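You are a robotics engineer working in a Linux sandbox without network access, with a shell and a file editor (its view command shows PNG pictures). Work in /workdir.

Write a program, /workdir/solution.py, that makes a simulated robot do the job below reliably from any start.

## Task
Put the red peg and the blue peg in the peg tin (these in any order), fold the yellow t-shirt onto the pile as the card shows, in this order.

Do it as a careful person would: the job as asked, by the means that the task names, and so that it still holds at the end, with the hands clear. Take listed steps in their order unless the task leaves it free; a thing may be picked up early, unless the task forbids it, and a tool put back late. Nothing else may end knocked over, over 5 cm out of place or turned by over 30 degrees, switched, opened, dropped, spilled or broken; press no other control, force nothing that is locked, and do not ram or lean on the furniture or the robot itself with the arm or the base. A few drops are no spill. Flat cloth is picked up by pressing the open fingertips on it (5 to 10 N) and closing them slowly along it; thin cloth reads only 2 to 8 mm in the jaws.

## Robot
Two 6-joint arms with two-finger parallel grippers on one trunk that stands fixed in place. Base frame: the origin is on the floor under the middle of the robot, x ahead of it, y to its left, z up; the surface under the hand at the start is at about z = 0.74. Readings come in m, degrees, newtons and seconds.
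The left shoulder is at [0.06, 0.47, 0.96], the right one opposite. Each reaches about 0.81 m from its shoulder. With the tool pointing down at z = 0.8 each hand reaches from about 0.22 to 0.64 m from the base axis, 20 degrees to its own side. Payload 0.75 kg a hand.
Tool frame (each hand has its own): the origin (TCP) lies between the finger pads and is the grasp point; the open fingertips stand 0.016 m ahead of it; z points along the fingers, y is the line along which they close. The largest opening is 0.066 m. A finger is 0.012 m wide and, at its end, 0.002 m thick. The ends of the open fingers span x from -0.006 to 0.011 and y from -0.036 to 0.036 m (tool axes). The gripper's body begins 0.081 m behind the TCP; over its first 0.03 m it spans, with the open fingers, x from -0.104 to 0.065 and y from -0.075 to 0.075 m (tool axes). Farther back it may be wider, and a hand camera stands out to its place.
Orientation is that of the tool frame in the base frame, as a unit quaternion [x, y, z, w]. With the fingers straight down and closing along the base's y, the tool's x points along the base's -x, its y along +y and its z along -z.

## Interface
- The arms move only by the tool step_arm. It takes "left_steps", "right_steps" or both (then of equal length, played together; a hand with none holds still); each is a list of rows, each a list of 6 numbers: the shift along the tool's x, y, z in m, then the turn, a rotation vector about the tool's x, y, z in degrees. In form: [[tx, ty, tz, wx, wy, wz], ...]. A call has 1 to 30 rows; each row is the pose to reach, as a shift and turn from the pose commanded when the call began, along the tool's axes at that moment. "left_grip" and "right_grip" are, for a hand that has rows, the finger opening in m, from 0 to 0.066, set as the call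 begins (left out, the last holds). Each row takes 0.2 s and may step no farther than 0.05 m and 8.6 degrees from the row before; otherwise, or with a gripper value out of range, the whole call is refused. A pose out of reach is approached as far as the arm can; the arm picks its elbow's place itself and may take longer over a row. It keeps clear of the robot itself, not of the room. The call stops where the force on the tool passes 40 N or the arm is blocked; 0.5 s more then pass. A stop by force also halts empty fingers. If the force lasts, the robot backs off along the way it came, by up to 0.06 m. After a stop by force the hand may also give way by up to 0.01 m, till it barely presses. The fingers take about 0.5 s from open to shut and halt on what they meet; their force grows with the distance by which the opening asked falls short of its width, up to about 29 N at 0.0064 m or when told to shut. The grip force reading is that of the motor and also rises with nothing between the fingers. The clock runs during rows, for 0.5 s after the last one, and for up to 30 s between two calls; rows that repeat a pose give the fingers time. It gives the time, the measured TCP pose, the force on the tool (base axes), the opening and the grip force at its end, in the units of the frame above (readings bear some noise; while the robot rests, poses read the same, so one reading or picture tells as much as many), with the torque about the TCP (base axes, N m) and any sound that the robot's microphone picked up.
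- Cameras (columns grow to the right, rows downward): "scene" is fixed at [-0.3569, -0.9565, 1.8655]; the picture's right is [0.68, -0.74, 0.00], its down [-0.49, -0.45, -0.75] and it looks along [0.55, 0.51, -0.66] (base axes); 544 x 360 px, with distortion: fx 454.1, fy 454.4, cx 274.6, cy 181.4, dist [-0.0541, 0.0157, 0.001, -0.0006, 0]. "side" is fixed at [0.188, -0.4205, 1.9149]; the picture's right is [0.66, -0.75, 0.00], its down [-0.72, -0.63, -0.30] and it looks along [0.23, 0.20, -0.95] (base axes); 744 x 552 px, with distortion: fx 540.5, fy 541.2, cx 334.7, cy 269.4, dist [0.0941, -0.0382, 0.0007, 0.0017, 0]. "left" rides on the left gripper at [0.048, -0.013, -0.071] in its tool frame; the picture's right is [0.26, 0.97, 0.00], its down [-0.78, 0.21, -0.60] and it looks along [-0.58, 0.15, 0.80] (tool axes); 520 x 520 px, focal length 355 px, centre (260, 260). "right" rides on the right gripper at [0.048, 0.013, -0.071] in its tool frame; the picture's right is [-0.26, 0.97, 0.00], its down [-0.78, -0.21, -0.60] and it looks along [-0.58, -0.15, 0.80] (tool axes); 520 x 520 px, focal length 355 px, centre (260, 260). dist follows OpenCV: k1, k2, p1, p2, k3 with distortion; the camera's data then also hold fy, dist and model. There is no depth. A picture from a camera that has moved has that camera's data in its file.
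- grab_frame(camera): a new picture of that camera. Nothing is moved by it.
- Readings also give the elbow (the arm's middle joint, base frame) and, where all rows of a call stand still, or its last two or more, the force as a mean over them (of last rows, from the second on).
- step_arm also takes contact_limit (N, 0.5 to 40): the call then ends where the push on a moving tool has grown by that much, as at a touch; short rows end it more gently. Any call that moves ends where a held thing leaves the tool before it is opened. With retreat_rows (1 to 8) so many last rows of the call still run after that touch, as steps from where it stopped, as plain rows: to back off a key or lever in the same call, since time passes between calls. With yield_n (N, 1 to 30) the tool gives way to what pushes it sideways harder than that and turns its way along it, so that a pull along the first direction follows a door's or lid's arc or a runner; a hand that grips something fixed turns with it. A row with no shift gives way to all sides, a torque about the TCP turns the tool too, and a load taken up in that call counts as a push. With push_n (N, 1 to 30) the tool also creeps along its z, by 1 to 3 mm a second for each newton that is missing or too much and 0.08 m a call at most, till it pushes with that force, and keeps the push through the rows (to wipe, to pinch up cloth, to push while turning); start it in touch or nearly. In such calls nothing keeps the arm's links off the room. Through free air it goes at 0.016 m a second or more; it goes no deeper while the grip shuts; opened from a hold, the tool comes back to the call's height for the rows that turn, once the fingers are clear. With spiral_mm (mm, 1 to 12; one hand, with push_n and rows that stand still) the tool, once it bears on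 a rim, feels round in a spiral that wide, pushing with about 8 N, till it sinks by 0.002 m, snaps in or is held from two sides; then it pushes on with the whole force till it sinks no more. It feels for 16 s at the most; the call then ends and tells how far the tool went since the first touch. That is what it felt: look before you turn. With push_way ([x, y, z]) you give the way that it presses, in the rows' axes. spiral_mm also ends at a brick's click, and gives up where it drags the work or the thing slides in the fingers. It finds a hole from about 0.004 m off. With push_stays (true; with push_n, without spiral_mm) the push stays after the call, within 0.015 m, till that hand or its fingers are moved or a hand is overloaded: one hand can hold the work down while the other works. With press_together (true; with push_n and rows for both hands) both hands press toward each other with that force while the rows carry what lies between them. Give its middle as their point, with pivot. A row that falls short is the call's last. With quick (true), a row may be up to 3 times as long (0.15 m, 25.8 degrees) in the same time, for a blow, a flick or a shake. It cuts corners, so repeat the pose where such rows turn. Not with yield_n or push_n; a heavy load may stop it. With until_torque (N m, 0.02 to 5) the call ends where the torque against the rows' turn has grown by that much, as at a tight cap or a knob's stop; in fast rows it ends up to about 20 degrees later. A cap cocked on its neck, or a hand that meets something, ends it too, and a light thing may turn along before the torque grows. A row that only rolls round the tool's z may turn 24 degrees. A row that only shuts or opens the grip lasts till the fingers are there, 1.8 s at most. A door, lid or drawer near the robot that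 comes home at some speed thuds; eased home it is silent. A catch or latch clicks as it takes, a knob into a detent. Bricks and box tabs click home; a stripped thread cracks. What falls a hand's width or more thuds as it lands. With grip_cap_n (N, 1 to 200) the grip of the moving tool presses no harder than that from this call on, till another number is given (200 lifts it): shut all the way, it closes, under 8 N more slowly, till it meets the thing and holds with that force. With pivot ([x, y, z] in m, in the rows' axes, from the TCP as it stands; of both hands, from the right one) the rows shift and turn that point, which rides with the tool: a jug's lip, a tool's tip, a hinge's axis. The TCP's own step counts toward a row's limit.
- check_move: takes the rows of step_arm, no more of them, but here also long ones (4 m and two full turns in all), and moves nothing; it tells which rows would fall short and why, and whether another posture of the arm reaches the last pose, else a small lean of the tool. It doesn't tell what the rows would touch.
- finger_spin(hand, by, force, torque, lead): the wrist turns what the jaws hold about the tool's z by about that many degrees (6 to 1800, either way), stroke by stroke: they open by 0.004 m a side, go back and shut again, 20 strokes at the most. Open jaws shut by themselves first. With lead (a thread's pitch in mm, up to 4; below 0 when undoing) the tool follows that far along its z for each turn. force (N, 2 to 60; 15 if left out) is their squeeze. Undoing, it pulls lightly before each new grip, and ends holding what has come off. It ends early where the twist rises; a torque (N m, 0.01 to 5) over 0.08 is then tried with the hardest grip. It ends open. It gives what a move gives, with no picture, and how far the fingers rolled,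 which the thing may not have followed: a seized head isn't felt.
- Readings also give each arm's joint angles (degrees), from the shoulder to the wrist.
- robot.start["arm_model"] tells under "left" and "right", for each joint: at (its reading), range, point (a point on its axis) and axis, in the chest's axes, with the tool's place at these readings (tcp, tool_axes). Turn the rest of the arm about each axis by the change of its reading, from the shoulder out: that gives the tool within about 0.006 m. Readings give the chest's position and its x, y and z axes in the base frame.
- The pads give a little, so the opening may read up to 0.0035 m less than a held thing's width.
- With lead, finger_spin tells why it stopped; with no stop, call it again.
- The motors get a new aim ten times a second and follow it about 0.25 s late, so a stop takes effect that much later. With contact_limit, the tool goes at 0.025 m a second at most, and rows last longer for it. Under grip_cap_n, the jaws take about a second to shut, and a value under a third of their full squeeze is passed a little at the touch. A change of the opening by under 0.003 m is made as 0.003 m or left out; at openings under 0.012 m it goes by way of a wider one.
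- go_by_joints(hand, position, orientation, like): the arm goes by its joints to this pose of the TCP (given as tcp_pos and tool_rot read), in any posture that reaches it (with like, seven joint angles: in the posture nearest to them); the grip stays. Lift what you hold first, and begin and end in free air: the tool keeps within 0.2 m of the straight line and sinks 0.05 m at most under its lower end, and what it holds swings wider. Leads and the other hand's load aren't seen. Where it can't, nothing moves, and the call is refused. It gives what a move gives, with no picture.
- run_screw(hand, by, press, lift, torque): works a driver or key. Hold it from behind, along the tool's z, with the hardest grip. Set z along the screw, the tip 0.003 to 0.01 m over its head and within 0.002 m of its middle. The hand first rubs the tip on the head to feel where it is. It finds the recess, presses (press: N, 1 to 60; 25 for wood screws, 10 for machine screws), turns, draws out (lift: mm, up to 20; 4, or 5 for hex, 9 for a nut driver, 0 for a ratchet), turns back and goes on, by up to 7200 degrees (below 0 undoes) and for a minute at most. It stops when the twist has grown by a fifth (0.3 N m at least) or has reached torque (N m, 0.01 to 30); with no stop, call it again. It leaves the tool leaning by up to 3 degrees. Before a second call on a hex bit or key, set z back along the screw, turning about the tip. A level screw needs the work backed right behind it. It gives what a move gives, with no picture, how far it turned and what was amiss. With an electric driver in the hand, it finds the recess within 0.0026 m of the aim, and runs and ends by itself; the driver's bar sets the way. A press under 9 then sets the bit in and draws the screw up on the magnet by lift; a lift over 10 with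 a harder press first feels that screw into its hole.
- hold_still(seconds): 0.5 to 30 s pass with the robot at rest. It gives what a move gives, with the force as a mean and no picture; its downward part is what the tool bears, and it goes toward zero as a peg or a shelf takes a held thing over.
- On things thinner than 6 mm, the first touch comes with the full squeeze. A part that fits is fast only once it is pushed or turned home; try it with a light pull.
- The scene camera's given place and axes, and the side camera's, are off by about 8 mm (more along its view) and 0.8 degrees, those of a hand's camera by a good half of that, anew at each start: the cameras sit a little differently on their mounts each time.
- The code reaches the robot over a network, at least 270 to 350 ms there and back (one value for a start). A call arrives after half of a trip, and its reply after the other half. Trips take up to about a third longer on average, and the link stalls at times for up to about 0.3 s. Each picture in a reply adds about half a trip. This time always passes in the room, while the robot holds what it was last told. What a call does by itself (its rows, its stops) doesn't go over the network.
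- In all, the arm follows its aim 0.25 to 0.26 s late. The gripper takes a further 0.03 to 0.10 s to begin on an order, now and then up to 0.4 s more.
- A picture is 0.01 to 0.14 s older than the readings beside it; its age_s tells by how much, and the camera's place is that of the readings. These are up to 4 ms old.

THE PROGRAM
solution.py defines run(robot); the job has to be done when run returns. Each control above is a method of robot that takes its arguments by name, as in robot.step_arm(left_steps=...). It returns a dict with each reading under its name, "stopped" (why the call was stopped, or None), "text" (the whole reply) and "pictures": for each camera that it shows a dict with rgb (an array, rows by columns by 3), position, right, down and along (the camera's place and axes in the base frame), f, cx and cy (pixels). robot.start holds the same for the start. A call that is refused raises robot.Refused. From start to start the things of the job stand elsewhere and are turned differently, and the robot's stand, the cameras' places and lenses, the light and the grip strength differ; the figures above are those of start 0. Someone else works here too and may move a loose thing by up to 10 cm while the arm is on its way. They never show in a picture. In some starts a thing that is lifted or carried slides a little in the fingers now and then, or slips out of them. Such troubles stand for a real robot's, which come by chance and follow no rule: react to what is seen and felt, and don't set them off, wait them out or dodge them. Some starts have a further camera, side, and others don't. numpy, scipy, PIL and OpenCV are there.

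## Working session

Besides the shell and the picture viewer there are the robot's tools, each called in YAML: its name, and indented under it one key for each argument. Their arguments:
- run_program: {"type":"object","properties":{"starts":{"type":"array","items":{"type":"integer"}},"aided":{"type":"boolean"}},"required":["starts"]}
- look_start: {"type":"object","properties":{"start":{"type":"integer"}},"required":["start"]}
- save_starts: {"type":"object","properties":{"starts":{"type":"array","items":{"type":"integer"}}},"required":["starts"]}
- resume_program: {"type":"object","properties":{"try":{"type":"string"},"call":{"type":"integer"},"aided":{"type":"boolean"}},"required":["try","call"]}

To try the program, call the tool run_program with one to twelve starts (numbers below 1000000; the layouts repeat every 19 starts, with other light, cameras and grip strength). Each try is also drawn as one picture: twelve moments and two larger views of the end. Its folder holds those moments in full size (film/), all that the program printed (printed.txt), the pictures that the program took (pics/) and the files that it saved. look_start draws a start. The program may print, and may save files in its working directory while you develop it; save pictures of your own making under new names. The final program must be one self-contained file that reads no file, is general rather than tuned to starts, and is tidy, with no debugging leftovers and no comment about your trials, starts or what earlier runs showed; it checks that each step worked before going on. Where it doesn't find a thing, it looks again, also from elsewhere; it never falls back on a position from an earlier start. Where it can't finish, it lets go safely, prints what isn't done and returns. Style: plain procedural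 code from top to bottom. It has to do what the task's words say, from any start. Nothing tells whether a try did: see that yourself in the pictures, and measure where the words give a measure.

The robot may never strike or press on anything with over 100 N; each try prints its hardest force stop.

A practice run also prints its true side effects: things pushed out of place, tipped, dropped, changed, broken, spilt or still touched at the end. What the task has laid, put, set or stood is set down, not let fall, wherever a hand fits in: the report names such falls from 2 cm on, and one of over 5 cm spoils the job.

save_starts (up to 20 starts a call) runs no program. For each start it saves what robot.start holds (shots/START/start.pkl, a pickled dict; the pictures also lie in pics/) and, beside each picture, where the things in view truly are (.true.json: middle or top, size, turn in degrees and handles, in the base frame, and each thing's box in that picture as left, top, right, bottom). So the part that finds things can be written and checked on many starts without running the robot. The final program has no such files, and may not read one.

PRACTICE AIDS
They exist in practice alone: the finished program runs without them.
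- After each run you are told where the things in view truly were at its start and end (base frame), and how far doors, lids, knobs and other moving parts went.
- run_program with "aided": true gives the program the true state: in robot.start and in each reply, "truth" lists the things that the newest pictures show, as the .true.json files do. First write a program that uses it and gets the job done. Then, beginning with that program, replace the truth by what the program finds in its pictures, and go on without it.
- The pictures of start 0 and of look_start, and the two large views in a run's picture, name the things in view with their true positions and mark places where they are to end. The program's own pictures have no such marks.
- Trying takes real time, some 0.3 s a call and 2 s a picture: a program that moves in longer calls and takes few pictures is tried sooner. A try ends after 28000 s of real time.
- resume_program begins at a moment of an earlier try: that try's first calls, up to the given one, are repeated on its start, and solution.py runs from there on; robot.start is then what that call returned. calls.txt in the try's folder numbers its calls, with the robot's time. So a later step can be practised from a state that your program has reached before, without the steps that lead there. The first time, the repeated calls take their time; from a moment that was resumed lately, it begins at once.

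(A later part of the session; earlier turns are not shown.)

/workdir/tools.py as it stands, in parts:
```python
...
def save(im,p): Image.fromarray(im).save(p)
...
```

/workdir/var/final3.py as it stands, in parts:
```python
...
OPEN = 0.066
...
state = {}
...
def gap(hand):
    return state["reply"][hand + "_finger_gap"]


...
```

```bash
cd /workdir; python3 - <<'E'
from PIL import Image, ImageDraw
import glob
fs=sorted(glob.glob('runs/079_start1540/pics/*_left.png'))
W=6;S=300
im=Image.new('RGB',(W*S,((len(fs)+W-1)//W)*S))
for i,f in enumerate(fs):
    p=Image.open(f).convert('RGB').resize((S,S)); ImageDraw.Draw(p).text((3,3),f.split('/')[-1],fill=(255,0,255)); im.paste(p,((i%W)*S,(i//W)*S))
im.save('v/a.png')
E
cat mf.py; cat src/c_move.py; cat src/a_head.py
```

```text
# mf.py RUN : measures the laid shirt of clean-build tries from their saved pictures
import sys,glob,json,cv2,numpy as np
exec(open('solution.py').read())
A=np.array([[-0.26,0.97,0],[-0.78,-0.21,-0.60],[-0.58,-0.15,0.80]]); U,_,V=np.linalg.svd(A); A=U@V
def load(f):
    j=json.load(open(f[:-3]+'json')); j['rgb']=cv2.imread(f)[...,::-1].copy()
    R=np.array([j['right'],j['down'],j['along']]).T@A
    return make_view('right',j,np.array(j['position'])-R@[0.048,0.013,-0.071],R)
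ims=[];out=[];tug=lambda *a:None
for d in sorted(sum((glob.glob(f'runs/{a}*') for a in sys.argv[1:]),[])):
    state.clear(); fs=sorted(glob.glob(d+'/pics/*right.png')); it=iter(fs); load(next(it))
    look=hover=lambda *a,**k: load(next(it))
    locate_shirt(); locate_shirt()
    rest=[load(f) for f in it]
    pile=next(p for p in (find_pile(v) for v in rest[::-1] if v['position'][2]>1.0) if p is not None)
    v=rest[-1]; z=PILE_TOP+0.010; r=measure_cloth(v,z,pile); best=None
    for h in np.arange(-10,10.1,1):
        q=to_own(np.array([*r[0][:2],pile[2]+h]),r[2]); lo,hi=np.percentile(q,(4,96),axis=0)
        if best is None or np.prod(hi-lo)<best[0]: best=(np.prod(hi-lo),q,h)
    q=best[1]; res=[]
    for ax,s in ((1,1),(1,-1),(0,1),(0,-1)):
        bins=np.round(q[:,1-ax]/0.004).astype(int); prof=np.array([(s*q[bins==b,ax]).max() for b in np.unique(bins) if (bins==b).sum()>20])
        res.append(prof.max()-np.median(prof))
    w=to_own(pile,r[2]); ov=[w[:,1].max()-.0945,-w[:,1].min()-.0945,w[:,0].max()-.1145,-w[:,0].min()-.1145]
    print(d[5:],'size',(np.ptp(q,axis=0)*1000).round().astype(int),'stick L R far near',(np.array(res)*1000).round().astype(int),'edges vs pile',(np.array(ov)*1000).round().astype(int),'yaw',best[2],'askew',round(1000*askew(r[0],pile)),'notch',round(1000*collar_notch(r[0],r[2])),'would tug',spread_shoulder(*measure_cloth(v,PILE_TOP+0.012,pile),pile))
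    pts,own=plane(pile,(0.16,0.14),0.001); im=sample(v,'rgb',pts,z).copy()
    cv2.rectangle(im,(140-94,160-114),(140+94,160+114),(0,0,255),1); im=im[::-1,::-1,::-1].copy(); cv2.putText(im,d[-4:],(3,16),0,0.55,(0,255,0),2); ims.append(im)
while len(ims)%6: ims.append(ims[0]*0)
cv2.imwrite('v/a.png',np.vstack([np.hstack(ims[i:i+6]) for i in range(0,len(ims),6)]))


# ---------------------------------------------------------------- arms

def facing(heading, tilt=0.0, roll=0.0):
    """Fingers down, closing across the heading; tilt swings their tips toward the heading."""
    return (Rotation.from_euler("ZY", [heading, -tilt], degrees=True).as_matrix() @ np.diag([-1.0, 1, -1])
            @ Rotation.from_euler("z", roll, degrees=True).as_matrix())


def leaning(orientation, direction, angle):
    """The same orientation with the fingertips swung toward a direction."""
    return Rotation.from_rotvec(np.radians(angle) * at_height(unit(direction - 90), 0)).as_matrix() @ orientation


def between(first, second, share):
    return first @ Rotation.from_rotvec(Rotation.from_matrix(first.T @ second).as_rotvec() * share).as_matrix()


def tips_at(point, orientation):
    """The tool's pose that puts the middle between its fingertips at a point."""
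    return np.asarray(point, float) - TIP * orientation[:, 2], orientation


def as_read(hand, position, orientation):
    return position, wrist_error(hand, position, orientation).T @ orientation


def joint_angles(hand, position, orientation):
    """Shoulder, elbow and wrist pitch for a pose as it is read."""
    upper, fore = 0.3059, 0.3
    wrist = position - 0.2 * orientation[:, 2] - SHOULDER[hand]
    radius = np.hypot(wrist[0], wrist[1])
    elbow = np.arccos(np.clip((wrist @ wrist - upper ** 2 - fore ** 2) / (2 * upper * fore), -1, 1))
    shoulder = np.arctan2(radius, wrist[2]) - np.arctan2(fore * np.sin(elbow), upper + fore * np.cos(elbow))
    forearm = at_height(wrist[:2] / radius * np.sin(shoulder + elbow), np.cos(shoulder + elbow))
    return np.degrees([shoulder, elbow, np.arccos(forearm @ orientation[:, 2])]) + [-11.3, 11.3, 0]


def feasible(hand, position, orientation):
    """Whether the arm reaches a pose with the gripper's body clear of the robot's stand."""
    read = as_read(hand, position, orientation)[1]
    shoulder, elbow, wrist = joint_angles(hand, position, read)
    corners = np.array([(x, y, -0.081) for x in (-0.104, 0.065) for y in (-0.075, 0.075)])
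    body = np.concatenate([corners @ orientation.T, corners @ read.T]) + position
    return shoulder < 68 and elbow > 30 and wrist < 122 and bool(np.all((body[:, 0] > 0.175) | (body[:, 2] > 0.92)))


def upright(hand, points, heading, roll=0.0, tilt=0.0):
    """The orientation at a heading, as near to a tilt as may be, with which the fingertips reach all the points."""
    choices = [facing(heading, tilt + change, roll) for change in sorted(range(-20, 91), key=abs)]
    return next((c for c in choices if all(feasible(hand, *tips_at(p, c)) for p in points)), choices[0])


def reading(hand):
    reply = state["reply"]
    return np.array(reply[hand + "_tcp_pos"]), Rotation.from_quat(reply[hand + "_tool_rot"]).as_matrix()


def aim(hand):
    """The pose last commanded."""
    position, orientation = state[hand]
    return position, wrist_error(hand, position, orientation) @ orientation


def gap(hand):
    return state["reply"][hand + "_finger_gap"]


def holds_peg():
    return 0.008 < gap("left") < 0.022


def move(hand, poses, step=0.045, grip=None, hold=0):
    """Takes the tool through poses, slowly where its joints have far to go.  Tells whether it got there."""
    rows = [state[hand]]
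    for pose in poses:
        (p0, r0), (p1, r1) = rows[-1], as_read(hand, *pose)
        shares = np.linspace(0, 1, 21)
        joints = np.array([joint_angles(hand, p0 + (p1 - p0) * s, between(r0, r1, s)) for s in shares])
        least = max(np.linalg.norm(p1 - p0) / step, np.degrees(Rotation.from_matrix(r0.T @ r1).magnitude()) / 8.4) / 20
        cost = np.concatenate([[0], np.cumsum(np.maximum(np.abs(np.diff(joints[:, :2], axis=0)).max(1) / 8, least + 1e-9))])
        count = max(1, int(np.ceil(cost[-1] - 1e-6)))
        rows += [(p0 + (p1 - p0) * s, between(r0, r1, s))
                 for s in np.interp(np.linspace(0, cost[-1], count + 1)[1:], cost, shares)]
    rows = (rows[1:] or rows) + rows[-1:] * hold
    for first in range(0, len(rows), 30):
        p0, r0 = state[hand]
        order = {hand + "_steps": [[*(r0.T @ (p - p0)).tolist(),
                                    *Rotation.from_matrix(r0.T @ r).as_rotvec(degrees=True).tolist()]
                                   for p, r in rows[first:first + 30]]}
        if grip is not None:
            order[hand + "_grip"] = float(min(grip, OPEN))
        try:
            reply = state["reply"] = state["robot"].step_arm(**order)
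        except state["robot"].Refused:
            return False
        if reply["stopped"] or "out of reach" in reply["text"]:
            state[hand] = reading(hand)
            return False
        state[hand] = rows[first:first + 30][-1]
    return True


def travel(hand, position, orientation):
    """Goes to a pose by a way that stays well over the table and what is on it.  Empty fingers open."""
    here, turned = aim(hand)
    safe, grip = (TIN_RIM + 0.06, None) if hand == "left" and holds_peg() else (TABLE + 0.12, OPEN)
    stops = []
    if np.linalg.norm((position - here)[:2]) > 0.05 or position[2] > safe + 0.005:
        if here[2] < safe - 0.01:
            stops.append((at_height(here[:2] - 0.02 * unit(bearing(here - SHOULDER[hand])), safe), turned))
        if position[2] < safe - 0.01:
            stops.append((at_height(position, safe), orientation))
    if not move(hand, stops + [(position, orientation)], grip=grip):
        move(hand, [(position, orientation)], step=0.025, grip=grip)


def lag(hand):
    """How far the tool is short of its command, sideways."""
    return at_height(state[hand][0] - reading(hand)[0], 0)


def softness(position):
    """How far the right hand gives way upward for each newton."""
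    return np.sum((position - SHOULDER["right"])[:2] ** 2) / 210


def press(position, orientation, force):
    """Lowers the right hand, coming from just above, till it presses with this force at about this pose.

    Gives the offset from that pose that it is then aiming at.
    """
    move("right", [(position + UP * 0.012, orientation)], step=0.012)
    idle = state["reply"]["right_force"][2]
    offset = 0.7 * lag("right") - UP * 0.6 * force * softness(position)
    for _ in range(8):
        move("right", [(position + offset, orientation)], step=0.006)
        missing = force - max(state["reply"]["right_force"][2] - idle, 0)
        if missing < 2:
            break
        offset = offset - UP * np.clip(missing * softness(position), 0.002, 0.008)
    return aim("right")[0] - position


def take_picture(hand):
    reply = state["reply"] = {**state["reply"], **state["robot"].grab_frame(camera=hand)}
    return make_view(hand, reply["pictures"][hand], *reading(hand), gap(hand) > OPEN - 0.003)


def look(hand, point, distance, heading=None):
    """Aims the hand's camera at a point, as nearly from above as the arm allows, and takes a picture."""
    heading = bearing(point - SHOULDER[hand]) if heading is None else heading
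    offset = np.array([0.048 - 0.44 * distance, (0.013 - 0.115 * distance) * MIRROR[hand], 0.89 * distance - 0.071])
    for tilt in range(-20, 50, 3):
        orientation = facing(heading, tilt)
        if feasible(hand, point - orientation @ offset, orientation):
            break
    travel(hand, point - orientation @ offset, orientation)
    return take_picture(hand)


def hover(hand, point, orientation, height=0.06):
    """Holds the open fingertips over a point and takes a picture."""
    travel(hand, *tips_at(point + UP * height, orientation))
    return take_picture(hand)
"""Puts two pegs in their tin, then folds a t-shirt onto a pile.

The left hand does the pegs and the right hand the shirt.  Everything is found with the hand
cameras: first from above, then from close by just before the fingers touch it.
"""
from itertools import product

import cv2
import numpy as np
from scipy.optimize import least_squares
from scipy.spatial.transform import Rotation

TABLE = 0.74
UP = np.array([0.0, 0.0, 1.0])
OPEN = 0.066
TIP = 0.016                                     # the fingertips stand this far ahead of the TCP
SHOULDER = {"left": np.array([0.06, 0.47, 0.96]), "right": np.array([0.06, -0.47, 0.96])}
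MIRROR = {"left": -1, "right": 1}

# Outlines in each thing's own frame.  For garments the first axis runs from hem to collar.
HALF_SHIRT = [(0.0, 0.168), (0.262, 0.168), (0.249, 0.21), (0.342, 0.262), (0.415, 0.14),
              (0.435, 0.075), (0.45, 0.06), (0.435, 0.0)]
SHIRT = np.array(HALF_SHIRT + [(u, -v) for u, v in HALF_SHIRT[-2::-1]])
NECK = np.array([0.44, 0.06])                   # the left end of the collar
SLEEVE_GRIP = np.array([0.317, 0.209])          # the place pinched on the left sleeve
SLEEVE_ANGLE = 27.3
HALF_FOLDED = [(-0.108, 0.0), (-0.105, 0.075), (-0.093, 0.085), (0.0, 0.089), (0.093, 0.089), (0.098, 0.064),
               (0.11, 0.052), (0.098, 0.02)]
FOLDED = np.array(HALF_FOLDED + [(u, -v) for u, v in HALF_FOLDED[:0:-1]])
HALF_TIN = [(0.07, 0.029), (0.064, 0.035), (-0.064, 0.035), (-0.07, 0.029)]
TIN = np.array(HALF_TIN + [(-u, -v) for u, v in HALF_TIN])
TIN_RIM = TABLE + 0.035
PEG_TOP = TABLE + 0.016
PILE_TOP = TABLE + 0.042

FOCAL, CENTRE = 355.0, np.array([260, 260])     # of the hand cameras, in pixels
WOOD = np.array([0.27, 0.32])                   # the table's usual colour: log of red to green, and of green to blue
# The open fingers in the right hand's picture, tip corner first; the left hand's is its mirror image.
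FINGERS = [np.array([(141, 222), (155, 248), (103, 580), (-60, 580), (-60, 326)]),
           np.array([(378, 165), (381, 198), (580, 560), (580, 179)])]
# What the left hand's fingers and a peg between them hide of its picture.
HELD_PEG = np.array([(-60, 250), (205, 165), (240, -60), (440, -60), (365, 190), (580, 340), (580, 580), (-60, 580)])

state = {}
```

View /workdir/v/a.png

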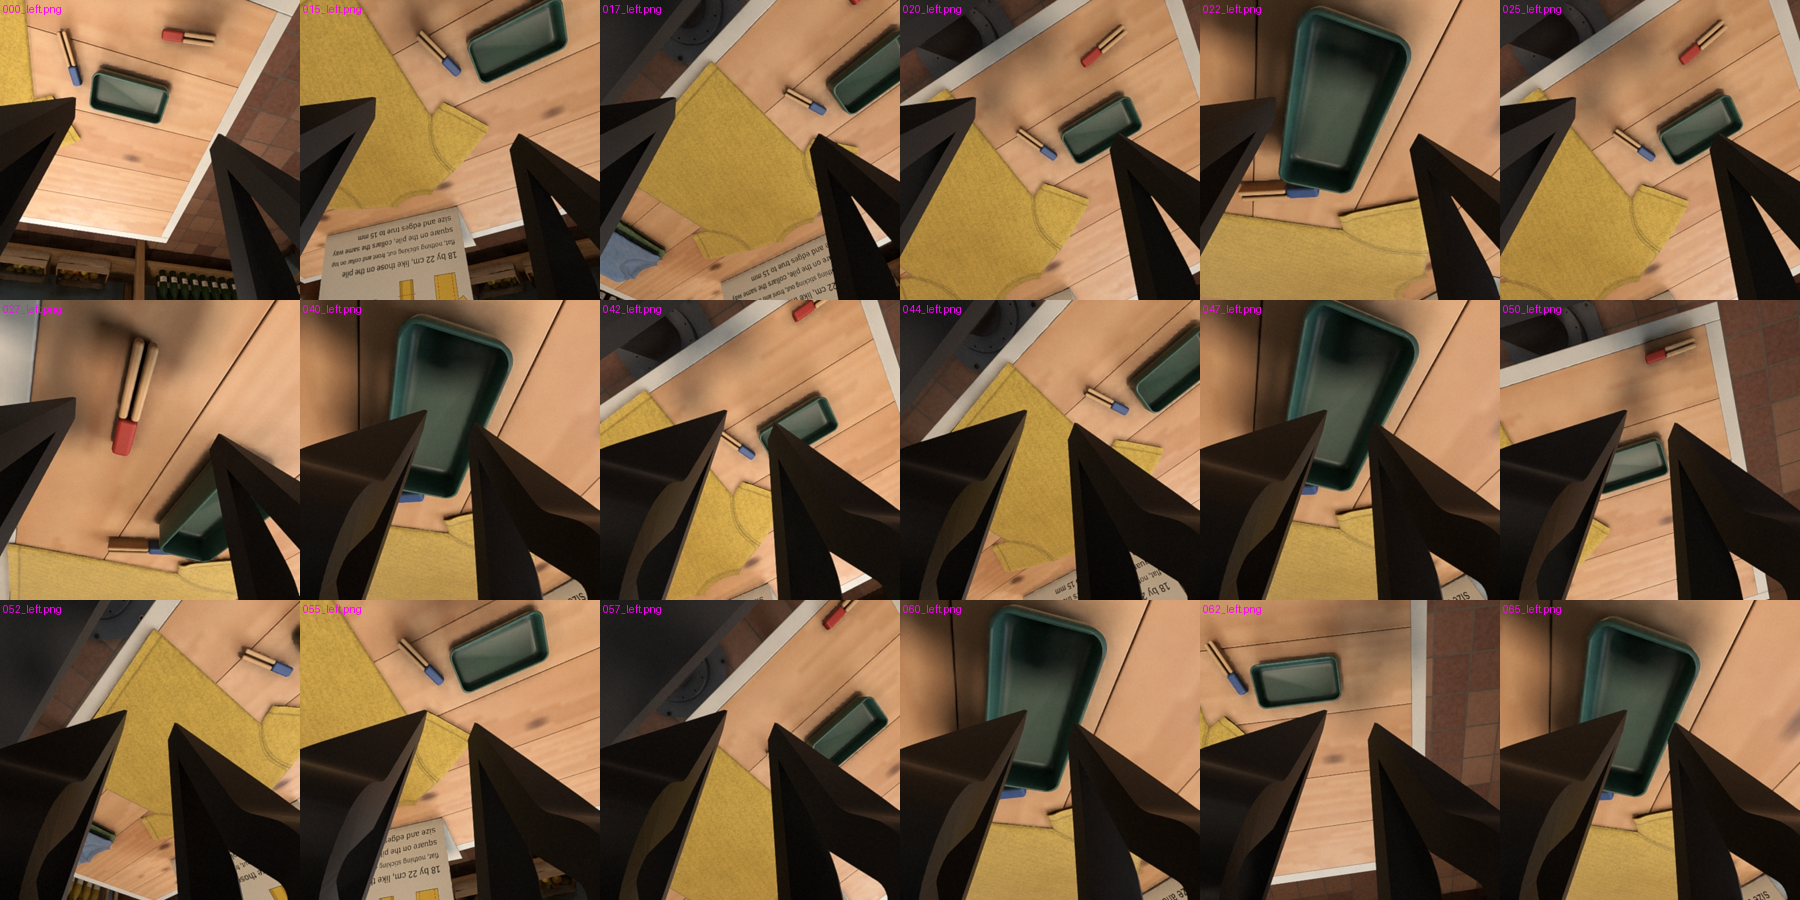

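```bash
cd /workdir; grep -n "holds_peg\|grip=" src/*.py; cat src/e_shirt.py; cat build.sh
```

```text
src/c_move.py:70:def holds_peg():
src/c_move.py:74:def move(hand, poses, step=0.045, grip=None, hold=0):
src/c_move.py:108:    safe, grip = (TIN_RIM + 0.06, None) if hand == "left" and holds_peg() else (TABLE + 0.12, OPEN)
src/c_move.py:115:    if not move(hand, stops + [(position, orientation)], grip=grip):
src/c_move.py:116:        move(hand, [(position, orientation)], step=0.025, grip=grip)
src/d_pegs.py:78:def lower_to(point, orientation, entry=None, grip=None):
src/d_pegs.py:84:    move("left", [tips_at(entry + UP * height, orientation) for height in (0.07, 0.045)], step=0.03, grip=grip)
src/d_pegs.py:95:def lift_left(grip=None):
src/d_pegs.py:96:    move("left", [(at_height(reading("left")[0], TIN_RIM + 0.06), aim("left")[1])], step=0.02, grip=grip)
src/d_pegs.py:117:    lower_to(home, grasp, grip=0.042)
src/d_pegs.py:118:    move("left", [], grip=0.0, hold=2)
src/d_pegs.py:123:        if release is None or not (holds_peg() and tin_stayed(tin, release) and holds_peg()):
src/d_pegs.py:130:            move("left", [], grip=gap("left") + 0.008, hold=1)
src/d_pegs.py:133:    if holds_peg():
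src/d_pegs.py:137:        move("left", [], grip=0.03, hold=1)
src/e_shirt.py:45:    if not move("right", poses, step=0.02, grip=0.0, hold=hold):
src/e_shirt.py:46:        move("right", [], grip=0.0, hold=hold)
src/e_shirt.py:62:    move("right", [(position, orientation), (position + shift, orientation)], step=0.011, grip=opening)
src/e_shirt.py:91:    move("right", [stance(stages[0], UP * 0.03)], grip=stages[0])
src/e_shirt.py:94:        move("right", [stance(width, offset)], step=0.02, grip=width)
src/e_shirt.py:107:    move("right", [(position + UP * 0.03, orientation)], grip=0.04)
src/e_shirt.py:220:        move("right", [tips_at(front - along * width / 2 + offset, orientation)], step=0.02, grip=width)
src/e_shirt.py:258:    move("right", [aim("right"), tips_at(beyond, last)], step=0.011, grip=0.025)


# ---------------------------------------------------------------- shirt

SLEEVE_END = np.array([0.312, -0.017])          # the pinched place of the left sleeve is laid here
CORNER_TRAVEL = 0.139                           # a corner of the hem is carried this far inward
HEM_TRAVEL = 0.34                               # and its middle this far toward the collar
# The hem's way: share of the distance, height, tilt of the hand.
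HEM_WAY = [(0.04, 0.025, 3), (0.2, 0.07, -12), (0.4, 0.125, -25), (0.6, 0.145, -25), (0.8, 0.125, -20),
           (0.93, 0.08, -10), (1, 0.03, 0)]
# The fingertips' ways in smoothing the hem and the edge that was pinched: place, height.
HEM_STROKE = [(-0.11, 0.045), (-0.08, 0.022), (-0.05, 0.008), (-0.02, 0), (0.015, 0), (0.055, 0), (0.1, 0), (0.115, 0.04)]
EDGE_STROKE = [(0.0, 0.04), (0.015, 0.02), (0.03, 0.006), (0.05, 0), (0.1, 0), (0.115, 0.04)]
# The pinched edge's way in turning over: up (share of the width, height), then across the pile (place, height).
TURN_RISE = [(0, 0.005), (0.08, 0.03), (0.35, 0.08), (0.7, 0.128), (1, 0.155)]
TURN_ACROSS = [(0.115, 0.145), (0.02, 0.12), (-0.04, 0.092)]
LAYING_OFFSET = np.array([0.002, 0.013])        # the hand aims this far off its mark on the pile,
LAYING_DRIFT = np.array([0.002, -0.001])        # and this much more for each degree that its wrist is off sideways
TURN_DISTANCE = 0.27                            # between the middles of the folded shirt and the pile before that
FOLDED_SIZE = np.array([0.218, 0.18])
CORNERS = np.array([(1, 1), (1, -1), (-1, -1), (-1, 1)]) * FOLDED_SIZE / 2
WEIGHT = np.array([-0.01, 0.0])                 # the folded shirt's middle of weight,
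SPREAD = 0.076                                  # and how far its weight lies from there on the mean
# Where its edges hold all its layers together: outward heading, share of the way from the edge's middle.
TUG_PLACES = [*product((180, -90), np.linspace(-0.3, 0.3, 7)), (90, 0.2), (90, 0.3)]
PINCH_LEANS = (0, 2, 3.5)                       # how far the hand leans in each try at pinching a flat edge
CLOSING = (OPEN, 0.05, 0.035, 0.022)            # the stages in which the fingers close on the folded shirt,
NARROW_CLOSING = (0.042, 0.03, 0.02)            # and on its shoulder
TOLERANCE = 0.025


def arc(start, end, first, last, rise, count):
    """Fingertip poses along a half ellipse from one point to another."""
    shares = np.linspace(0, 1, count + 1)[1:]
    return [tips_at(start + (end - start) * (1 - np.cos(np.pi * s)) / 2 + UP * rise * np.sin(np.pi * s),
                    between(first, last, (1 - np.cos(np.pi * s)) / 2)) for s in shares]


def holds_cloth(least=0.0012):
    return least < gap("right") < 0.018


def shut(poses, hold):
    """Shuts the right hand, and again if a stop has halted its fingers."""
    if not move("right", poses, step=0.02, grip=0.0, hold=hold):
        move("right", [], grip=0.0, hold=hold)


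def carry(path, step):
    """Takes the pinched cloth along a path, going on more slowly after a stop.  Tells whether it is still held."""
    for _ in range(3):
        if move("right", path, step=step):
            break
        nearest = int(np.argmin([np.linalg.norm(position - reading("right")[0]) for position, _ in path]))
        path, step = path[min(nearest + 1, len(path) - 1):], 0.6 * step
    return holds_cloth()


def let_go(shift, opening):
    """Opens the right hand a little and brushes the fingers off the cloth."""
    position, orientation = aim("right")
    move("right", [(position, orientation), (position + shift, orientation)], step=0.011, grip=opening)
    position, orientation = aim("right")
    move("right", [(position + UP * 0.05, orientation)], step=0.03)


def survey(pose, u, distance):
    return look("right", on(pose, u, 0), distance, pose[2] + 8)


def close_edge(edge, outward, orientation, z):
    """Looks at an edge of the cloth from just over it and gives where it really is."""
    view = hover("right", edge - 0.015 * way(outward), orientation, 0.065)
    offset = edge_offset(view, edge, outward, z)
    return edge if offset is None else edge + offset * way(outward)


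def pinch_edge(edge, inward, orientation, follow, stages):
    """With one finger on the table just outside an edge and one on the cloth, scoops up all its layers.

    While the fingers close in stages, the hand follows the inner one by this share.  Gives the point where they meet.
    """
    across = orientation[:, 1] * -np.sign(orientation[:, 1] @ inward)

    def outer_tip(width):
        return edge + inward * ((stages[0] - width) * -(across @ inward) * follow - 0.008)

    def stance(width, offset):
        return tips_at(outer_tip(width) - across * width / 2 + offset, orientation)

    move("right", [stance(stages[0], UP * 0.03)], grip=stages[0])
    offset = press(*stance(stages[0], 0), 5.5)
    for width in stages[1:]:
        move("right", [stance(width, offset)], step=0.02, grip=width)
        offset = offset + UP * softness(edge) * max(state["reply"]["right_force"][2] - 15, 0)
    shut([stance(0.006, offset)], 2)
    return outer_tip(0.006)


def pinch_flat(grip, inward, orientation, lean):
    """Lays the open fingertips astride a flat edge, sweeps the outer one in to `grip` and pinches there.

    A lean of the hand sets the outer finger lower, so that it doesn't pass over the cloth.
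    """
    orientation = leaning(orientation, bearing(inward), lean)
    position = tips_at(grip - 0.02 * inward, orientation)[0]
    move("right", [(position + UP * 0.03, orientation)], grip=0.04)
    offset = press(position, orientation, 6)
    move("right", [(position + offset + 0.02 * inward, orientation)], step=0.007, hold=1)
    shut([], 3)
    if not holds_cloth():
        let_go(UP * 0.02, 0.04)
        return False
    return True


def slide(pose, goal, u, v, height):
    """Lays the open fingertips on the cloth at (u, v) and slides it over the table from one pose to another."""
    start, end = on(pose, u, v, height), on(goal, u, v, height)
    first, last = upright("right", [start, start + UP * 0.05], pose[2]), upright("right", [end], goal[2])
    travel("right", *tips_at(start + UP * 0.045, first))
    move("right", [tips_at(start, first)], step=0.012)
    end = end + 0.008 * (end - start) / max(np.linalg.norm(end - start), 0.02)
    move("right", [tips_at(end, last)], step=0.02, hold=1)
    move("right", [tips_at(end + UP * 0.045, last)], step=0.025)


def over_sleeve(shirt, side):
    """A close view of a sleeve.  side: 1 left, -1 right."""
    heading = shirt[2] + SLEEVE_ANGLE * side
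    point = on(shirt, *SLEEVE_GRIP * [1, side]) + 0.02 * way(heading + 90 * side) - 0.03 * way(heading)
    return hover("right", point, upright("right", [point + UP * 0.1], heading), 0.1)


def locate_shirt():
    """Finds the open shirt, and calibrates the right wrist on it."""
    for spot in ((0.42, -0.25), (0.45, -0.1), (0.45, -0.4), (0.55, -0.25)):
        shirt = find_shirt(look("right", at_height(spot, TABLE), 0.5, 12))
        if shirt is None:
            continue
        close = over_sleeve(shirt, -1)
        near = find_sleeve(close, shirt, -1)
        if near is None:
            continue
        left = look("right", on(near, 0.26, 0.19), 0.3)
        above = survey(near, 0.2, 0.48)
        far = find_shirt(above)
        if far is not None:
            return calibrate([above, close, left], far, near, "yellow", SHIRT, TABLE + 0.002)
    return None


def locate_pile(pile=None):
    """Finds the pile from near by, and first from high above if need be."""
    for spot in (None, (0.44, -0.66), (0.44, -0.52), (0.5, -0.8), (0.58, -0.6)):
        if spot is not None:
            pile = find_pile(look("right", at_height(spot, TABLE), 0.42))
        if pile is not None:
            pile = find_pile(look("right", at_height(pile, PILE_TOP), 0.3, pile[2] + 5))
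        if pile is not None:
            return pile
    return None


def fold_corner(shirt, side):
    """Takes a corner of the hem to just beyond the shirt's middle."""
    inward = way(shirt[2] - 90 * side)
    edge = on(shirt, 0.035, 0.167 * side)
    first = upright("right", [edge + UP * z + inward * d for z in (-0.01, 0.06) for d in (0, 0.03)], shirt[2])
    for lean in PINCH_LEANS:
        grip = close_edge(edge, shirt[2] + 90 * side, first, TABLE + 0.002) + 0.025 * inward
        if pinch_flat(grip, inward, first, lean):
            end = grip + CORNER_TRAVEL * inward + UP * 0.015
            held = carry(arc(grip + UP * 0.006, end, first, upright("right", [end + 0.03 * inward], shirt[2]), 0.03, 6), 0.02)
            let_go(0.03 * inward + UP * 0.004, 0.02)
            if held:
                return True
    return False


def fold_sleeve(shirt, side):
    """Lays a sleeve, which has swung toward the hem with its corner, on the shirt's middle."""
    seen = turned(shirt, NECK * [1, side], 17 * side)
    for lean in PINCH_LEANS:
        found = find_sleeve(over_sleeve(seen, side), seen, side, range(-18, 19, 3))
        if found is None:
            continue
        seen = found
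        heading = seen[2] + SLEEVE_ANGLE * side
        grip, inward = on(seen, *SLEEVE_GRIP * [1, side]), way(heading - 90 * side)
        first = upright("right", [grip - UP * 0.015 - inward * d for d in (0, 0.02)], heading)
        if pinch_flat(grip, inward, first, lean):
            end = on(shirt, *SLEEVE_END * [1, side], 0.017)
            beyond, brush = end + 0.008 * way(shirt[2]) + UP * 0.007, 0.03 * way(shirt[2] - 90 * side) + UP * 0.004
            last = upright("right", [beyond, end + brush], shirt[2] - SLEEVE_ANGLE * side)
            held = carry(arc(grip + UP * 0.008, beyond, first, last, 0.049, 8) + [tips_at(end, last)], 0.02)
            let_go(brush, 0.02)
            if held:
                return True
    return False


def working_place(shirt, pile):
    """Where the half folded shirt should lie so that its left sleeve and its hem are within reach."""
    goal = shirt.copy()
    corners = to_base(pile, FOLDED)
    while (np.linalg.norm(to_base(goal, (0.28, 0.175)) - SHOULDER["right"][:2]) > 0.675
           and to_own(goal, corners)[:, 1].max() < -0.15):
        goal[1] -= 0.005
    return goal


def gather(strip, u, amount):
    """Draws the hem toward the collar by pushing up a loose pleat, while the front finger holds the cloth at u."""
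    front, along = on(strip, u, 0, 0.004), way(strip[2])
    orientation = upright("right", [front - 0.04 * along], strip[2], -90)
    travel("right", *tips_at(front - along * OPEN / 2 + UP * 0.04, orientation))
    offset = press(*tips_at(front - along * OPEN / 2, orientation), 5.5)
    for width in (OPEN - amount / 2, OPEN - amount):
        move("right", [tips_at(front - along * width / 2 + offset, orientation)], step=0.02, grip=width)
    move("right", [tips_at(front - along * width / 2 + UP * 0.05, orientation)], step=0.02)


def close_hem(hem, heading):
    over = upright("right", [hem + 0.015 * way(heading) + UP * 0.065], heading, -90)
    return close_edge(hem, heading + 180, over, TABLE + 0.004)


def fold_hem_up(strip, length):
    """Pinches the hem's middle and rolls it forward, low over the shirt, to the shoulders."""
    hem, along = on(strip, -length / 2, 0.004, 0.001), way(strip[2])
    end = on(strip, HEM_TRAVEL - length / 2, 0.009, 0.001)
    pleat = -0.045 + 0.5 * (0.28 - hem[0])
    for limit in (0.272, 0.26, 0.25):
        if hem[0] > limit:
            break
        gather(strip, pleat, min(0.284 - hem[0], 0.045))
        hem, pleat = close_hem(hem + along * min(0.275 - hem[0], 0.035), strip[2]), pleat - 0.03
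    for _ in range(3):
        hem = close_hem(hem, strip[2])
        first = upright("right", [hem + (OPEN / 2 - 0.017) * along], strip[2], -90, 7)
        grip = pinch_edge(hem, along, first, 0.8, OPEN * np.array([1, 0.8, 0.6, 0.4, 0.25]))
        if holds_cloth(0.002):
            break
        let_go(UP * 0.02, 0.05)
    else:
        return False

    def stop(share, height, tilt):
        point = grip + (end - (grip - hem) - grip) * share + UP * height
        return tips_at(point, upright("right", [point, point + 0.03 * along], strip[2], -90, tilt))

    held = carry([stop(*knot) for knot in HEM_WAY[:3]], 0.03)
    end = end - along * np.clip(18 * (gap("right") - 0.007), 0, 0.04)       # a thick pinch holds more of the length
    held = held and carry([stop(*knot) for knot in HEM_WAY[3:]], 0.03)
    beyond = end - (grip - hem) + 0.05 * along + UP * 0.032
    last = upright("right", [beyond, beyond + UP * 0.05], strip[2], -90)
    move("right", [aim("right"), tips_at(beyond, last)], step=0.011, grip=0.025)
    move("right", [tips_at(beyond + UP * 0.05, last)], step=0.03)
    return held


def comb(pose, stroke, height):
    """Draws the open fingertips just over the folded shirt, along a pose's heading, to lay flat what stands up."""
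    points = [point for point in (on(pose, u, 0, height + z) for u, z in stroke) if point[0] > 0.235]
    orientation = upright("right", points, pose[2])
    travel("right", *tips_at(points[0], orientation))
    for point in points[1:]:
        trail = state["right"][0] - reading("right")[0]
        move("right", [tips_at(point + trail, orientation)], step=0.015)


def turning_place(pile, table_edge):
    """Where the folded shirt should lie before it is turned over: square with the pile, on its left."""
    goal = np.array([*to_base(pile, (0, TURN_DISTANCE)), pile[2]])
    goal[0] += max(0.0, table_edge - to_base(goal, FOLDED)[:, 0].min())
    return goal


def turning_path(packet, width, depth, pile, tilt, slant):
    """Tool poses that stand the folded shirt up on its right edge and draw it, turned over, onto the pile.

    depth: how far inside its left edge it is pinched.  slant: how far the fingers lean back at the end.
    """
    pinch, edge = 0.0004 * slant, -width / 2 - 0.0005 * slant
    du, dv = LAYING_OFFSET + LAYING_DRIFT * state["right_error"][1]
    stops = [(on(packet, pinch, -width / 2 + (width - depth) * (1 - share), z), packet[2], -20 + (20 + slant) * share)
             for share, z in TURN_RISE]
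    stops += [(on(pile, pinch + du, v + dv, z), pile[2], slant)
              for v, z in TURN_ACROSS + [(edge + depth, 0.06), (edge - 0.015, 0.07)]]
    return [tips_at(point, leaning(facing(heading, tilt), heading + 90, lean)) for point, heading, lean in stops]


def turn_onto_pile(packet, width, pile):
    """Pinches the folded shirt's left edge, swings it up and over, and lays it down across the pile."""
    for tilt, slant in sorted(product(range(0, 34, 3), (18, 12, 6, 0)), key=lambda pair: 1.5 * pair[0] - pair[1]):
        path = turning_path(packet, width, 0.015, pile, tilt, slant)
        if all(feasible("right", *pose) for pose in path):
            break
    position, first = path[0]
    pinch, inward = to_own(packet, position + TIP * first[:, 2])[0], way(packet[2] - 90)
    for _ in range(3):
        edge = close_edge(on(packet, pinch, width / 2, 0.001), packet[2] + 90, first, TABLE + 0.008)
        grip = pinch_edge(edge, inward, first, 0.45, CLOSING)
        if holds_cloth(0.004):
            break
        move("right", [(reading("right")[0] + UP * 0.015, first)], step=0.01)
        let_go(UP * 0.02, OPEN)
    else:
        return False
    packet = np.array([*to_base((edge[0], edge[1], packet[2]), (-pinch, -width / 2)), packet[2]])
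    path = turning_path(packet, width, (grip - edge) @ inward, pile, tilt, slant)
    held = carry(path[1:-1], 0.03)
    let_go(path[-1][0] - path[-2][0], 0.035)
    return held


def askew(packet, pile):
    """How far the worst corner of the folded shirt lies from its place on the pile."""
    return np.abs(to_own(pile, to_base(packet, CORNERS)) - CORNERS).max()


def tugged(packet, place, pull):
    """The pose that the folded shirt takes when a place on it is drawn aside, both given in its own frame."""
    lever = np.array([[0, -1], [1, 0]]) @ (place - WEIGHT) / SPREAD
    turn = lever @ pull / (1 + lever @ lever)
    return turned(np.array([*to_base(packet, pull - turn * lever), packet[2]]), WEIGHT, np.degrees(turn / SPREAD))


def plan_tug(packet, size, pile):
    """The place on the shirt's edge, its outward heading and the pull that best square the shirt on the pile.

    The pile has to show beside that place, for the outer finger to stand on.  None if no pull gains much.
    """
    least, plan = askew(packet, pile) - 0.006, None
    for outward, along in TUG_PLACES:
        if outward != -90 and askew(packet, pile) < 0.024:                  # a pinch on the other edges leaves a dent
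            continue
        place = (unit(outward) / 2 + along * unit(outward + 90)) * size
        if (FOLDED_SIZE / 2 * unit(outward) - to_own(pile, to_base(packet, place))) @ unit(outward) < 0.008:
            continue
        for angle, length in product(range(-60, 61, 10), np.arange(0.008, 0.04, 0.003)):
            pull = length * unit(outward + angle)
            cost = askew(tugged(packet, place - 0.025 * unit(outward), pull), pile) + 0.03 * length + 0.005 * (outward != -90)
            if cost < least:
                least, plan = cost, (place, outward, pull)
    return plan


def tug(packet, place, outward, pull, follow=0.8, stages=CLOSING, inset=0.0):
    """Pinches an edge of the shirt on the pile and draws it aside."""
    edge, inward = on(packet, *place, PILE_TOP - TABLE + 0.001), -way(packet[2] + outward)
    roll = -90 if outward == 180 else 0
    choices = [leaning(facing(packet[2], tilt, roll), bearing(inward), 7) for tilt in sorted(range(-20, 45), key=abs)]
    first = next((c for c in choices if feasible("right", *tips_at(edge, c))), choices[0])
    last = Rotation.from_euler("z", tugged(packet, place, pull)[2] - packet[2], degrees=True).as_matrix() @ first
    edge = close_edge(edge, packet[2] + outward, first, PILE_TOP + 0.015)
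    pinch_edge(edge + inset * inward, inward, first, follow, stages)
    start = reading("right")[0]
    end = start + on(packet, *pull) - on(packet, 0, 0) + 0.004 * inward     # the pinch itself draws the edge out a little
    move("right", [(start + UP * 0.02, first), (end + UP * 0.02, last), (end + UP * 0.008, last)], step=0.01)
    let_go(UP * 0.012 - 0.03 * inward, 0.035)


def collar_notch(packet, cloth):
    """How far the collar lies back from the left shoulder, as it does where a pleat runs into it."""
    u, v = to_own(packet, cloth).T
    collar = min(u[np.abs(v - place) < 0.005].max(initial=0) for place in np.linspace(-0.015, 0.035, 6))
    return u[v > 0.07].max(initial=0) - collar


def spread_shoulder(packet, size, cloth, pile):
    """Draws out the right shoulder, if the hem shows beside it or the collar is pleated.  Tells whether it did."""
    u, v = to_own(pile, cloth).T
    place = to_own(pile, packet)[0] + size[0] / 2 - 0.032
    shoulder, hem = (np.max(-v[part], initial=0) for part in (np.abs(u - place) < 0.005, (u > 0) & (u < place)))
    least = 0.01 if shoulder < 0.083 else 0.017                             # near the pile's edge there is little room
    hem_shows = least < hem - shoulder < 0.045
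    if not (0.04 < shoulder < FOLDED_SIZE[1] / 2 and (hem_shows or collar_notch(packet, cloth) > 0.014)):
        return False
    pull = min(hem, 0.102) - shoulder + 0.003 if hem_shows else 0.008
    tug(pile, np.array([place, -shoulder]), -90, np.array([0, -pull]), 0.6, NARROW_CLOSING, max(shoulder - 0.081, 0))
    return True


def smooth_on(pile):
    """Strokes flat the edge by which the shirt was carried onto the pile."""
    for u in (-0.028, 0):
        comb(np.array([*to_base(pile, (u, 0)), pile[2] - 90]), EDGE_STROKE, PILE_TOP - TABLE + 0.033)


def measure_on_pile(pile):
    return measure_cloth(look("right", at_height(pile, PILE_TOP), 0.36, pile[2] + 5), PILE_TOP + 0.012, pile)


def bring_to(packet, goal):
    """Slides the folded shirt till it lies near a pose.  Gives its pose and size, or None."""
    for attempt in range(4):
        found = measure_cloth(survey(packet, 0, 0.36), TABLE + 0.012, packet)
        if found is None:
            return None
        packet, size, _ = found
        if (np.linalg.norm(goal[:2] - packet[:2]) < 0.03 and abs(goal[2] - packet[2]) < 10) or attempt == 3:
            return packet, size
        slide(packet, goal, 0, 0, 0.006)
        packet = goal


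def fold_sides_in(shirt, pile):
    """Gives the pose and size of the strip that this leaves, or None."""
    if not (fold_corner(shirt, -1) and fold_sleeve(shirt, -1)):
        return None
    for attempt in range(3):
        shirt = find_shirt(look("right", on(shirt, 0.19, 0.05), 0.48, shirt[2] + 8), -0.04)
        if shirt is None:
            return None
        goal = working_place(shirt, pile)
        if np.linalg.norm(goal[:2] - shirt[:2]) < 0.018 or attempt == 2:
            break
        for u in (0.33, 0.11):
            slide(shirt, goal, u, -0.04, -0.002)
        shirt = goal
    if not (fold_corner(shirt, 1) and fold_sleeve(shirt, 1)):
        return None
    strip = np.array([*to_base(shirt, (0.22, 0)), shirt[2]])
    return measure_cloth(survey(strip, -0.03, 0.48), TABLE + 0.006, strip)


def fold_shirt():
    """Gives None when the shirt lies folded on the pile, else what is amiss."""
    shirt = locate_shirt()
    if shirt is None:
        return "the t-shirt was not found"
    pile = locate_pile()
    if pile is None:
        return "the pile was not found"

    found = fold_sides_in(shirt, pile)
    if found is None or found[1][1] > FOLDED_SIZE[1] + TOLERANCE:
        return "the t-shirt's sides are not folded in"
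    strip, size, _ = found

    if not fold_hem_up(strip, size[0]):
        return "the t-shirt's hem could not be held"
    goal = turning_place(pile, shirt[0] - 0.02)
    found = bring_to(np.array([*to_base(strip, (0.11, 0)), strip[2]]), goal)
    for ahead, height in ((0, 0.032), (0.02, 0.028)):
        if found is not None:
            comb(np.array([*to_base(found[0], (ahead, 0)), found[0][2]]), HEM_STROKE, height)
            found = bring_to(found[0], goal)
    if found is None or np.any(found[1] > FOLDED_SIZE + [2 * TOLERANCE, TOLERANCE]):
        return "the t-shirt's hem is not folded up"
    packet, size = found

    pile = locate_pile(pile)
    if pile is None:
        return "the pile was not found again"
    if not turn_onto_pile(packet, size[1], pile):
        return "the folded t-shirt could not be held"
    smooth_on(pile)
    found = measure_on_pile(pile)
    if found is not None and spread_shoulder(*found, pile):
        found = measure_on_pile(pile)
    for _ in range(2):
        plan = None if found is None or askew(found[0], pile) < 0.016 else plan_tug(*found[:2], pile)
        if plan is None:
            break
        tug(found[0], *plan)
        found = measure_on_pile(pile)
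    if found is None:
        return "the folded t-shirt is not on the pile"
    if askew(found[0], pile) > TOLERANCE or np.abs(found[1] - FOLDED_SIZE).max() > TOLERANCE:
        return "the folded t-shirt does not lie square on the pile"
    return None


# ---------------------------------------------------------------- the job

def park(hand):
    travel(hand, np.array([0.34, -0.43 * MIRROR[hand], 1.06]), facing(0))


def run(robot):
    state.clear()
    state.update(robot=robot, reply=robot.start)
    for hand in SHOULDER:
        state[hand] = reading(hand)
        if hand in robot.start["pictures"]:
            make_view(hand, robot.start["pictures"][hand], *reading(hand))

    park("left")
    shirt = locate_shirt()
    park("right")
    if shirt is not None:
        calibrate_left(shirt)

    missing = put_pegs_in_tin()
    park("left")
    if missing:
        print("Not done: the tin lacks the " + " and the ".join(missing) + " peg, and the t-shirt is not folded.")
        return

    problem = fold_shirt()
    park("right")
    print("Done." if problem is None else "Not done: " + problem + ".")
#!/bin/bash
# build.sh [variant file] : dev build;  build.sh final : clean build
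cd /workdir
if [ "$1" = final ]; then cat src/[a-e]_*.py > solution.py; else cat src/[a-e]_*.py src/z_dev.py $1 > solution.py; fi
python3 -c "import ast;ast.parse(open('solution.py').read())" && wc -l solution.py
```

```bash
cd /workdir; python3 - <<'E'
p='src/c_move.py'; s=open(p).read()
s=s.replace('''    return 0.008 < gap("left") < 0.022
''','''    return state.get("left_grip") == 0 and 0.008 < gap("left") < 0.022
''')
s=s.replace('''            order[hand + "_grip"] = float(min(grip, OPEN))
''','''            order[hand + "_grip"] = state[hand + "_grip"] = float(min(grip, OPEN))
''')
open(p,'w').write(s)
E
./build.sh final; diff solution.py var/final3.py; time python3 mf.py 079_start1532 079_start1533 079_start1534 079_start1535 079_start1536 079_start1537 079_start1538 079_start1539 079_start1541 079_start1542 079_start1543
```

```text
1175 solution.py
415c415
<     return state.get("left_grip") == 0 and 0.008 < gap("left") < 0.022
---
>     return 0.008 < gap("left") < 0.022
437c437
<             order[hand + "_grip"] = state[hand + "_grip"] = float(min(grip, OPEN))
---
>             order[hand + "_grip"] = float(min(grip, OPEN))
079_start1532 size [236 184] stick L R far near [12 10 10  8] edges vs pile [-14   8   8   6] yaw -3.0 askew 16 notch -2 would tug False
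079_start1533 size [234 194] stick L R far near [ 4 11  7  3] edges vs pile [ 0  5 10 -5] yaw 4.0 askew 7 notch -5 would tug False
079_start1534 size [235 190] stick L R far near [ 8 11 11  7] edges vs pile [ 6 -4  5  0] yaw 4.0 askew 7 notch 1 would tug False
079_start1535 size [245 191] stick L R far near [ 3 18 13  8] edges vs pile [-6 11 11  8] yaw -1.0 askew 9 notch -1 would tug False
079_start1536 size [234 187] stick L R far near [ 4  9 13  7] edges vs pile [ -8   8  10 -12] yaw 4.0 askew 9 notch 6 would tug False
079_start1537 size [230 202] stick L R far near [11 13 11  5] edges vs pile [-6 19  2 -1] yaw 0.0 askew 12 notch 2 would tug False
079_start1538 size [247 201] stick L R far near [10  8 13 10] edges vs pile [ 0  8 12 13] yaw -5.0 askew 9 notch 3 would tug False
079_start1539 size [223 187] stick L R far near [ 8 10 11  4] edges vs pile [ 4 -4  1 -5] yaw 3.0 askew 6 notch -2 would tug False
079_start1541 size [227 193] stick L R far near [ 5 10 10  4] edges vs pile [ 1  5  4 -8] yaw 1.0 askew 8 notch -1 would tug False
079_start1542 size [229 197] stick L R far near [18  6 14  6] edges vs pile [ -3   9  10 -18] yaw -5.0 askew 14 notch 1 would tug False
079_start1543 size [237 182] stick L R far near [ 3 19 18  2] edges vs pile [ 1  1  3 -2] yaw 8.0 askew 11 notch 9 would tug False
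real	0m33.486s
user	0m33.032s
sys	0m0.395s
```

View /workdir/v/a.png

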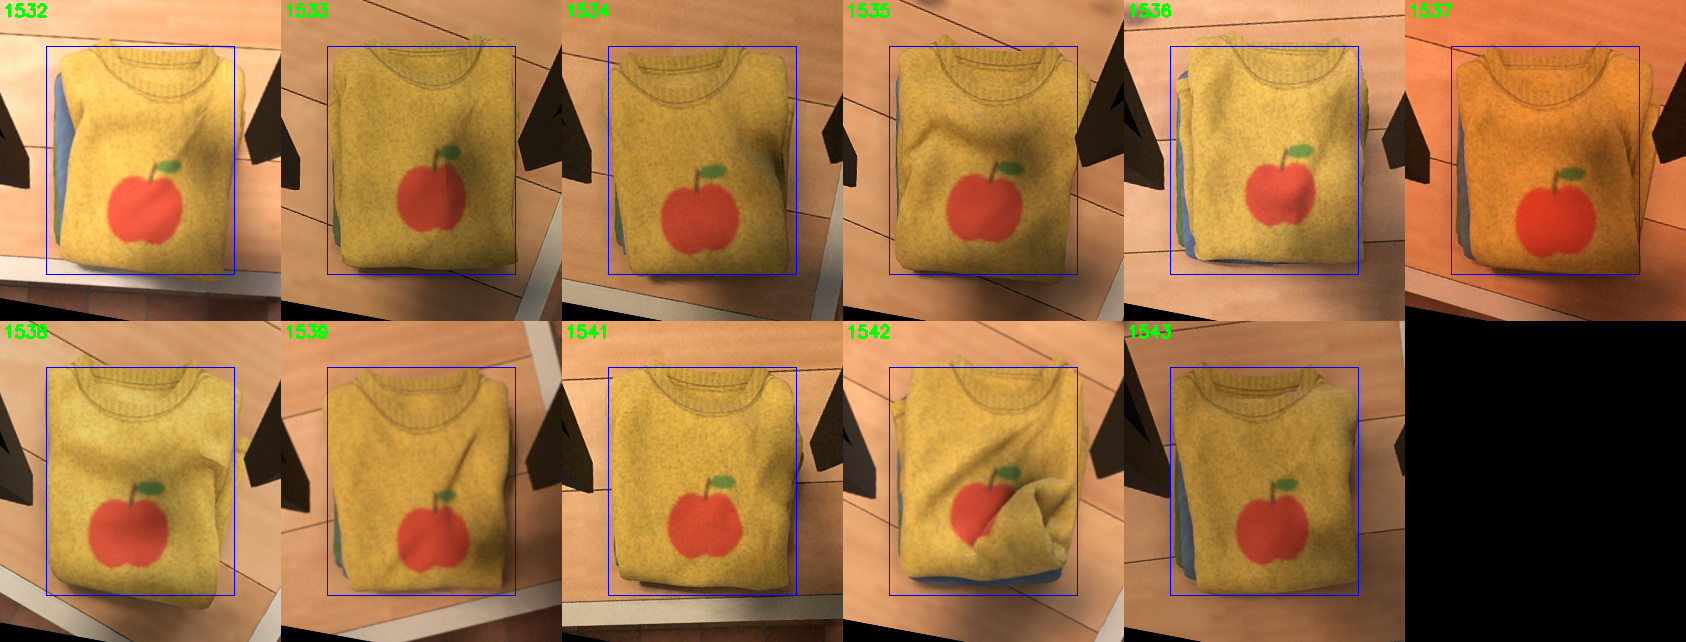

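```bash
cd /workdir; python3 - <<'E'
from PIL import Image, ImageDraw
import glob
fs=sorted(glob.glob('runs/079_start1542/pics/*_right.png'))[-15:]
W=5;S=380
im=Image.new('RGB',(W*S,((len(fs)+W-1)//W)*S))
for i,f in enumerate(fs):
    p=Image.open(f).convert('RGB').resize((S,S)); ImageDraw.Draw(p).text((3,3),f.split('/')[-1],fill=(255,0,255)); im.paste(p,((i%W)*S,(i//W)*S))
im.save('v/a.png')
E
tail -75 runs/079_start1542/calls.txt | tr '\n' ';'; ls runs/079_start1542/film
```

```text
140 242.6 s step_arm;141 246.0 s step_arm;142 246.4 s grab_frame;143 248.8 s step_arm;144 250.6 s step_arm;145 254.3 s step_arm;146 255.6 s step_arm;147 257.7 s step_arm;148 258.1 s grab_frame;149 260.7 s step_arm;150 262.1 s step_arm;151 263.6 s step_arm;152 265.0 s step_arm;153 266.6 s step_arm;154 268.0 s step_arm;155 269.7 s step_arm;156 271.3 s step_arm;157 273.4 s step_arm;158 273.8 s grab_frame;159 276.2 s step_arm;160 277.7 s step_arm;161 279.1 s step_arm;162 280.6 s step_arm;163 282.1 s step_arm;164 283.6 s step_arm;165 285.3 s step_arm;166 286.9 s step_arm;167 289.2 s step_arm;168 289.6 s grab_frame;169 292.1 s step_arm;170 292.5 s grab_frame;171 295.9 s step_arm;172 296.3 s grab_frame;173 297.6 s step_arm;174 298.9 s step_arm;175 300.4 s step_arm;176 301.6 s step_arm;177 302.6 s step_arm;178 303.9 s step_arm;179 304.9 s step_arm;180 306.5 s step_arm;181 308.1 s step_arm;182 309.6 s step_arm;183 314.9 s step_arm;184 321.6 s step_arm;185 323.0 s step_arm;186 326.4 s step_arm;187 327.7 s step_arm;188 329.0 s step_arm;189 330.3 s step_arm;190 332.0 s step_arm;191 333.4 s step_arm;192 335.6 s step_arm;193 336.9 s step_arm;194 338.1 s step_arm;195 339.4 s step_arm;196 341.1 s step_arm;197 342.7 s step_arm;198 345.9 s step_arm;199 346.3 s grab_frame;200 348.8 s step_arm;201 349.2 s grab_frame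;202 351.0 s step_arm;203 352.3 s step_arm;204 353.8 s step_arm;205 354.9 s step_arm;206 356.7 s step_arm;207 358.3 s step_arm;208 359.8 s step_arm;209 362.4 s step_arm;210 364.3 s step_arm;211 365.8 s step_arm;212 368.1 s step_arm;213 368.5 s grab_frame;214 371.2 s step_arm;00_0s.png
01_24s.png
02_40s.png
03_64s.png
04_87s.png
05_107s.png
06_137s.png
07_168s.png
08_212s.png
09_262s.png
10_308s.png
11_371s.png
```

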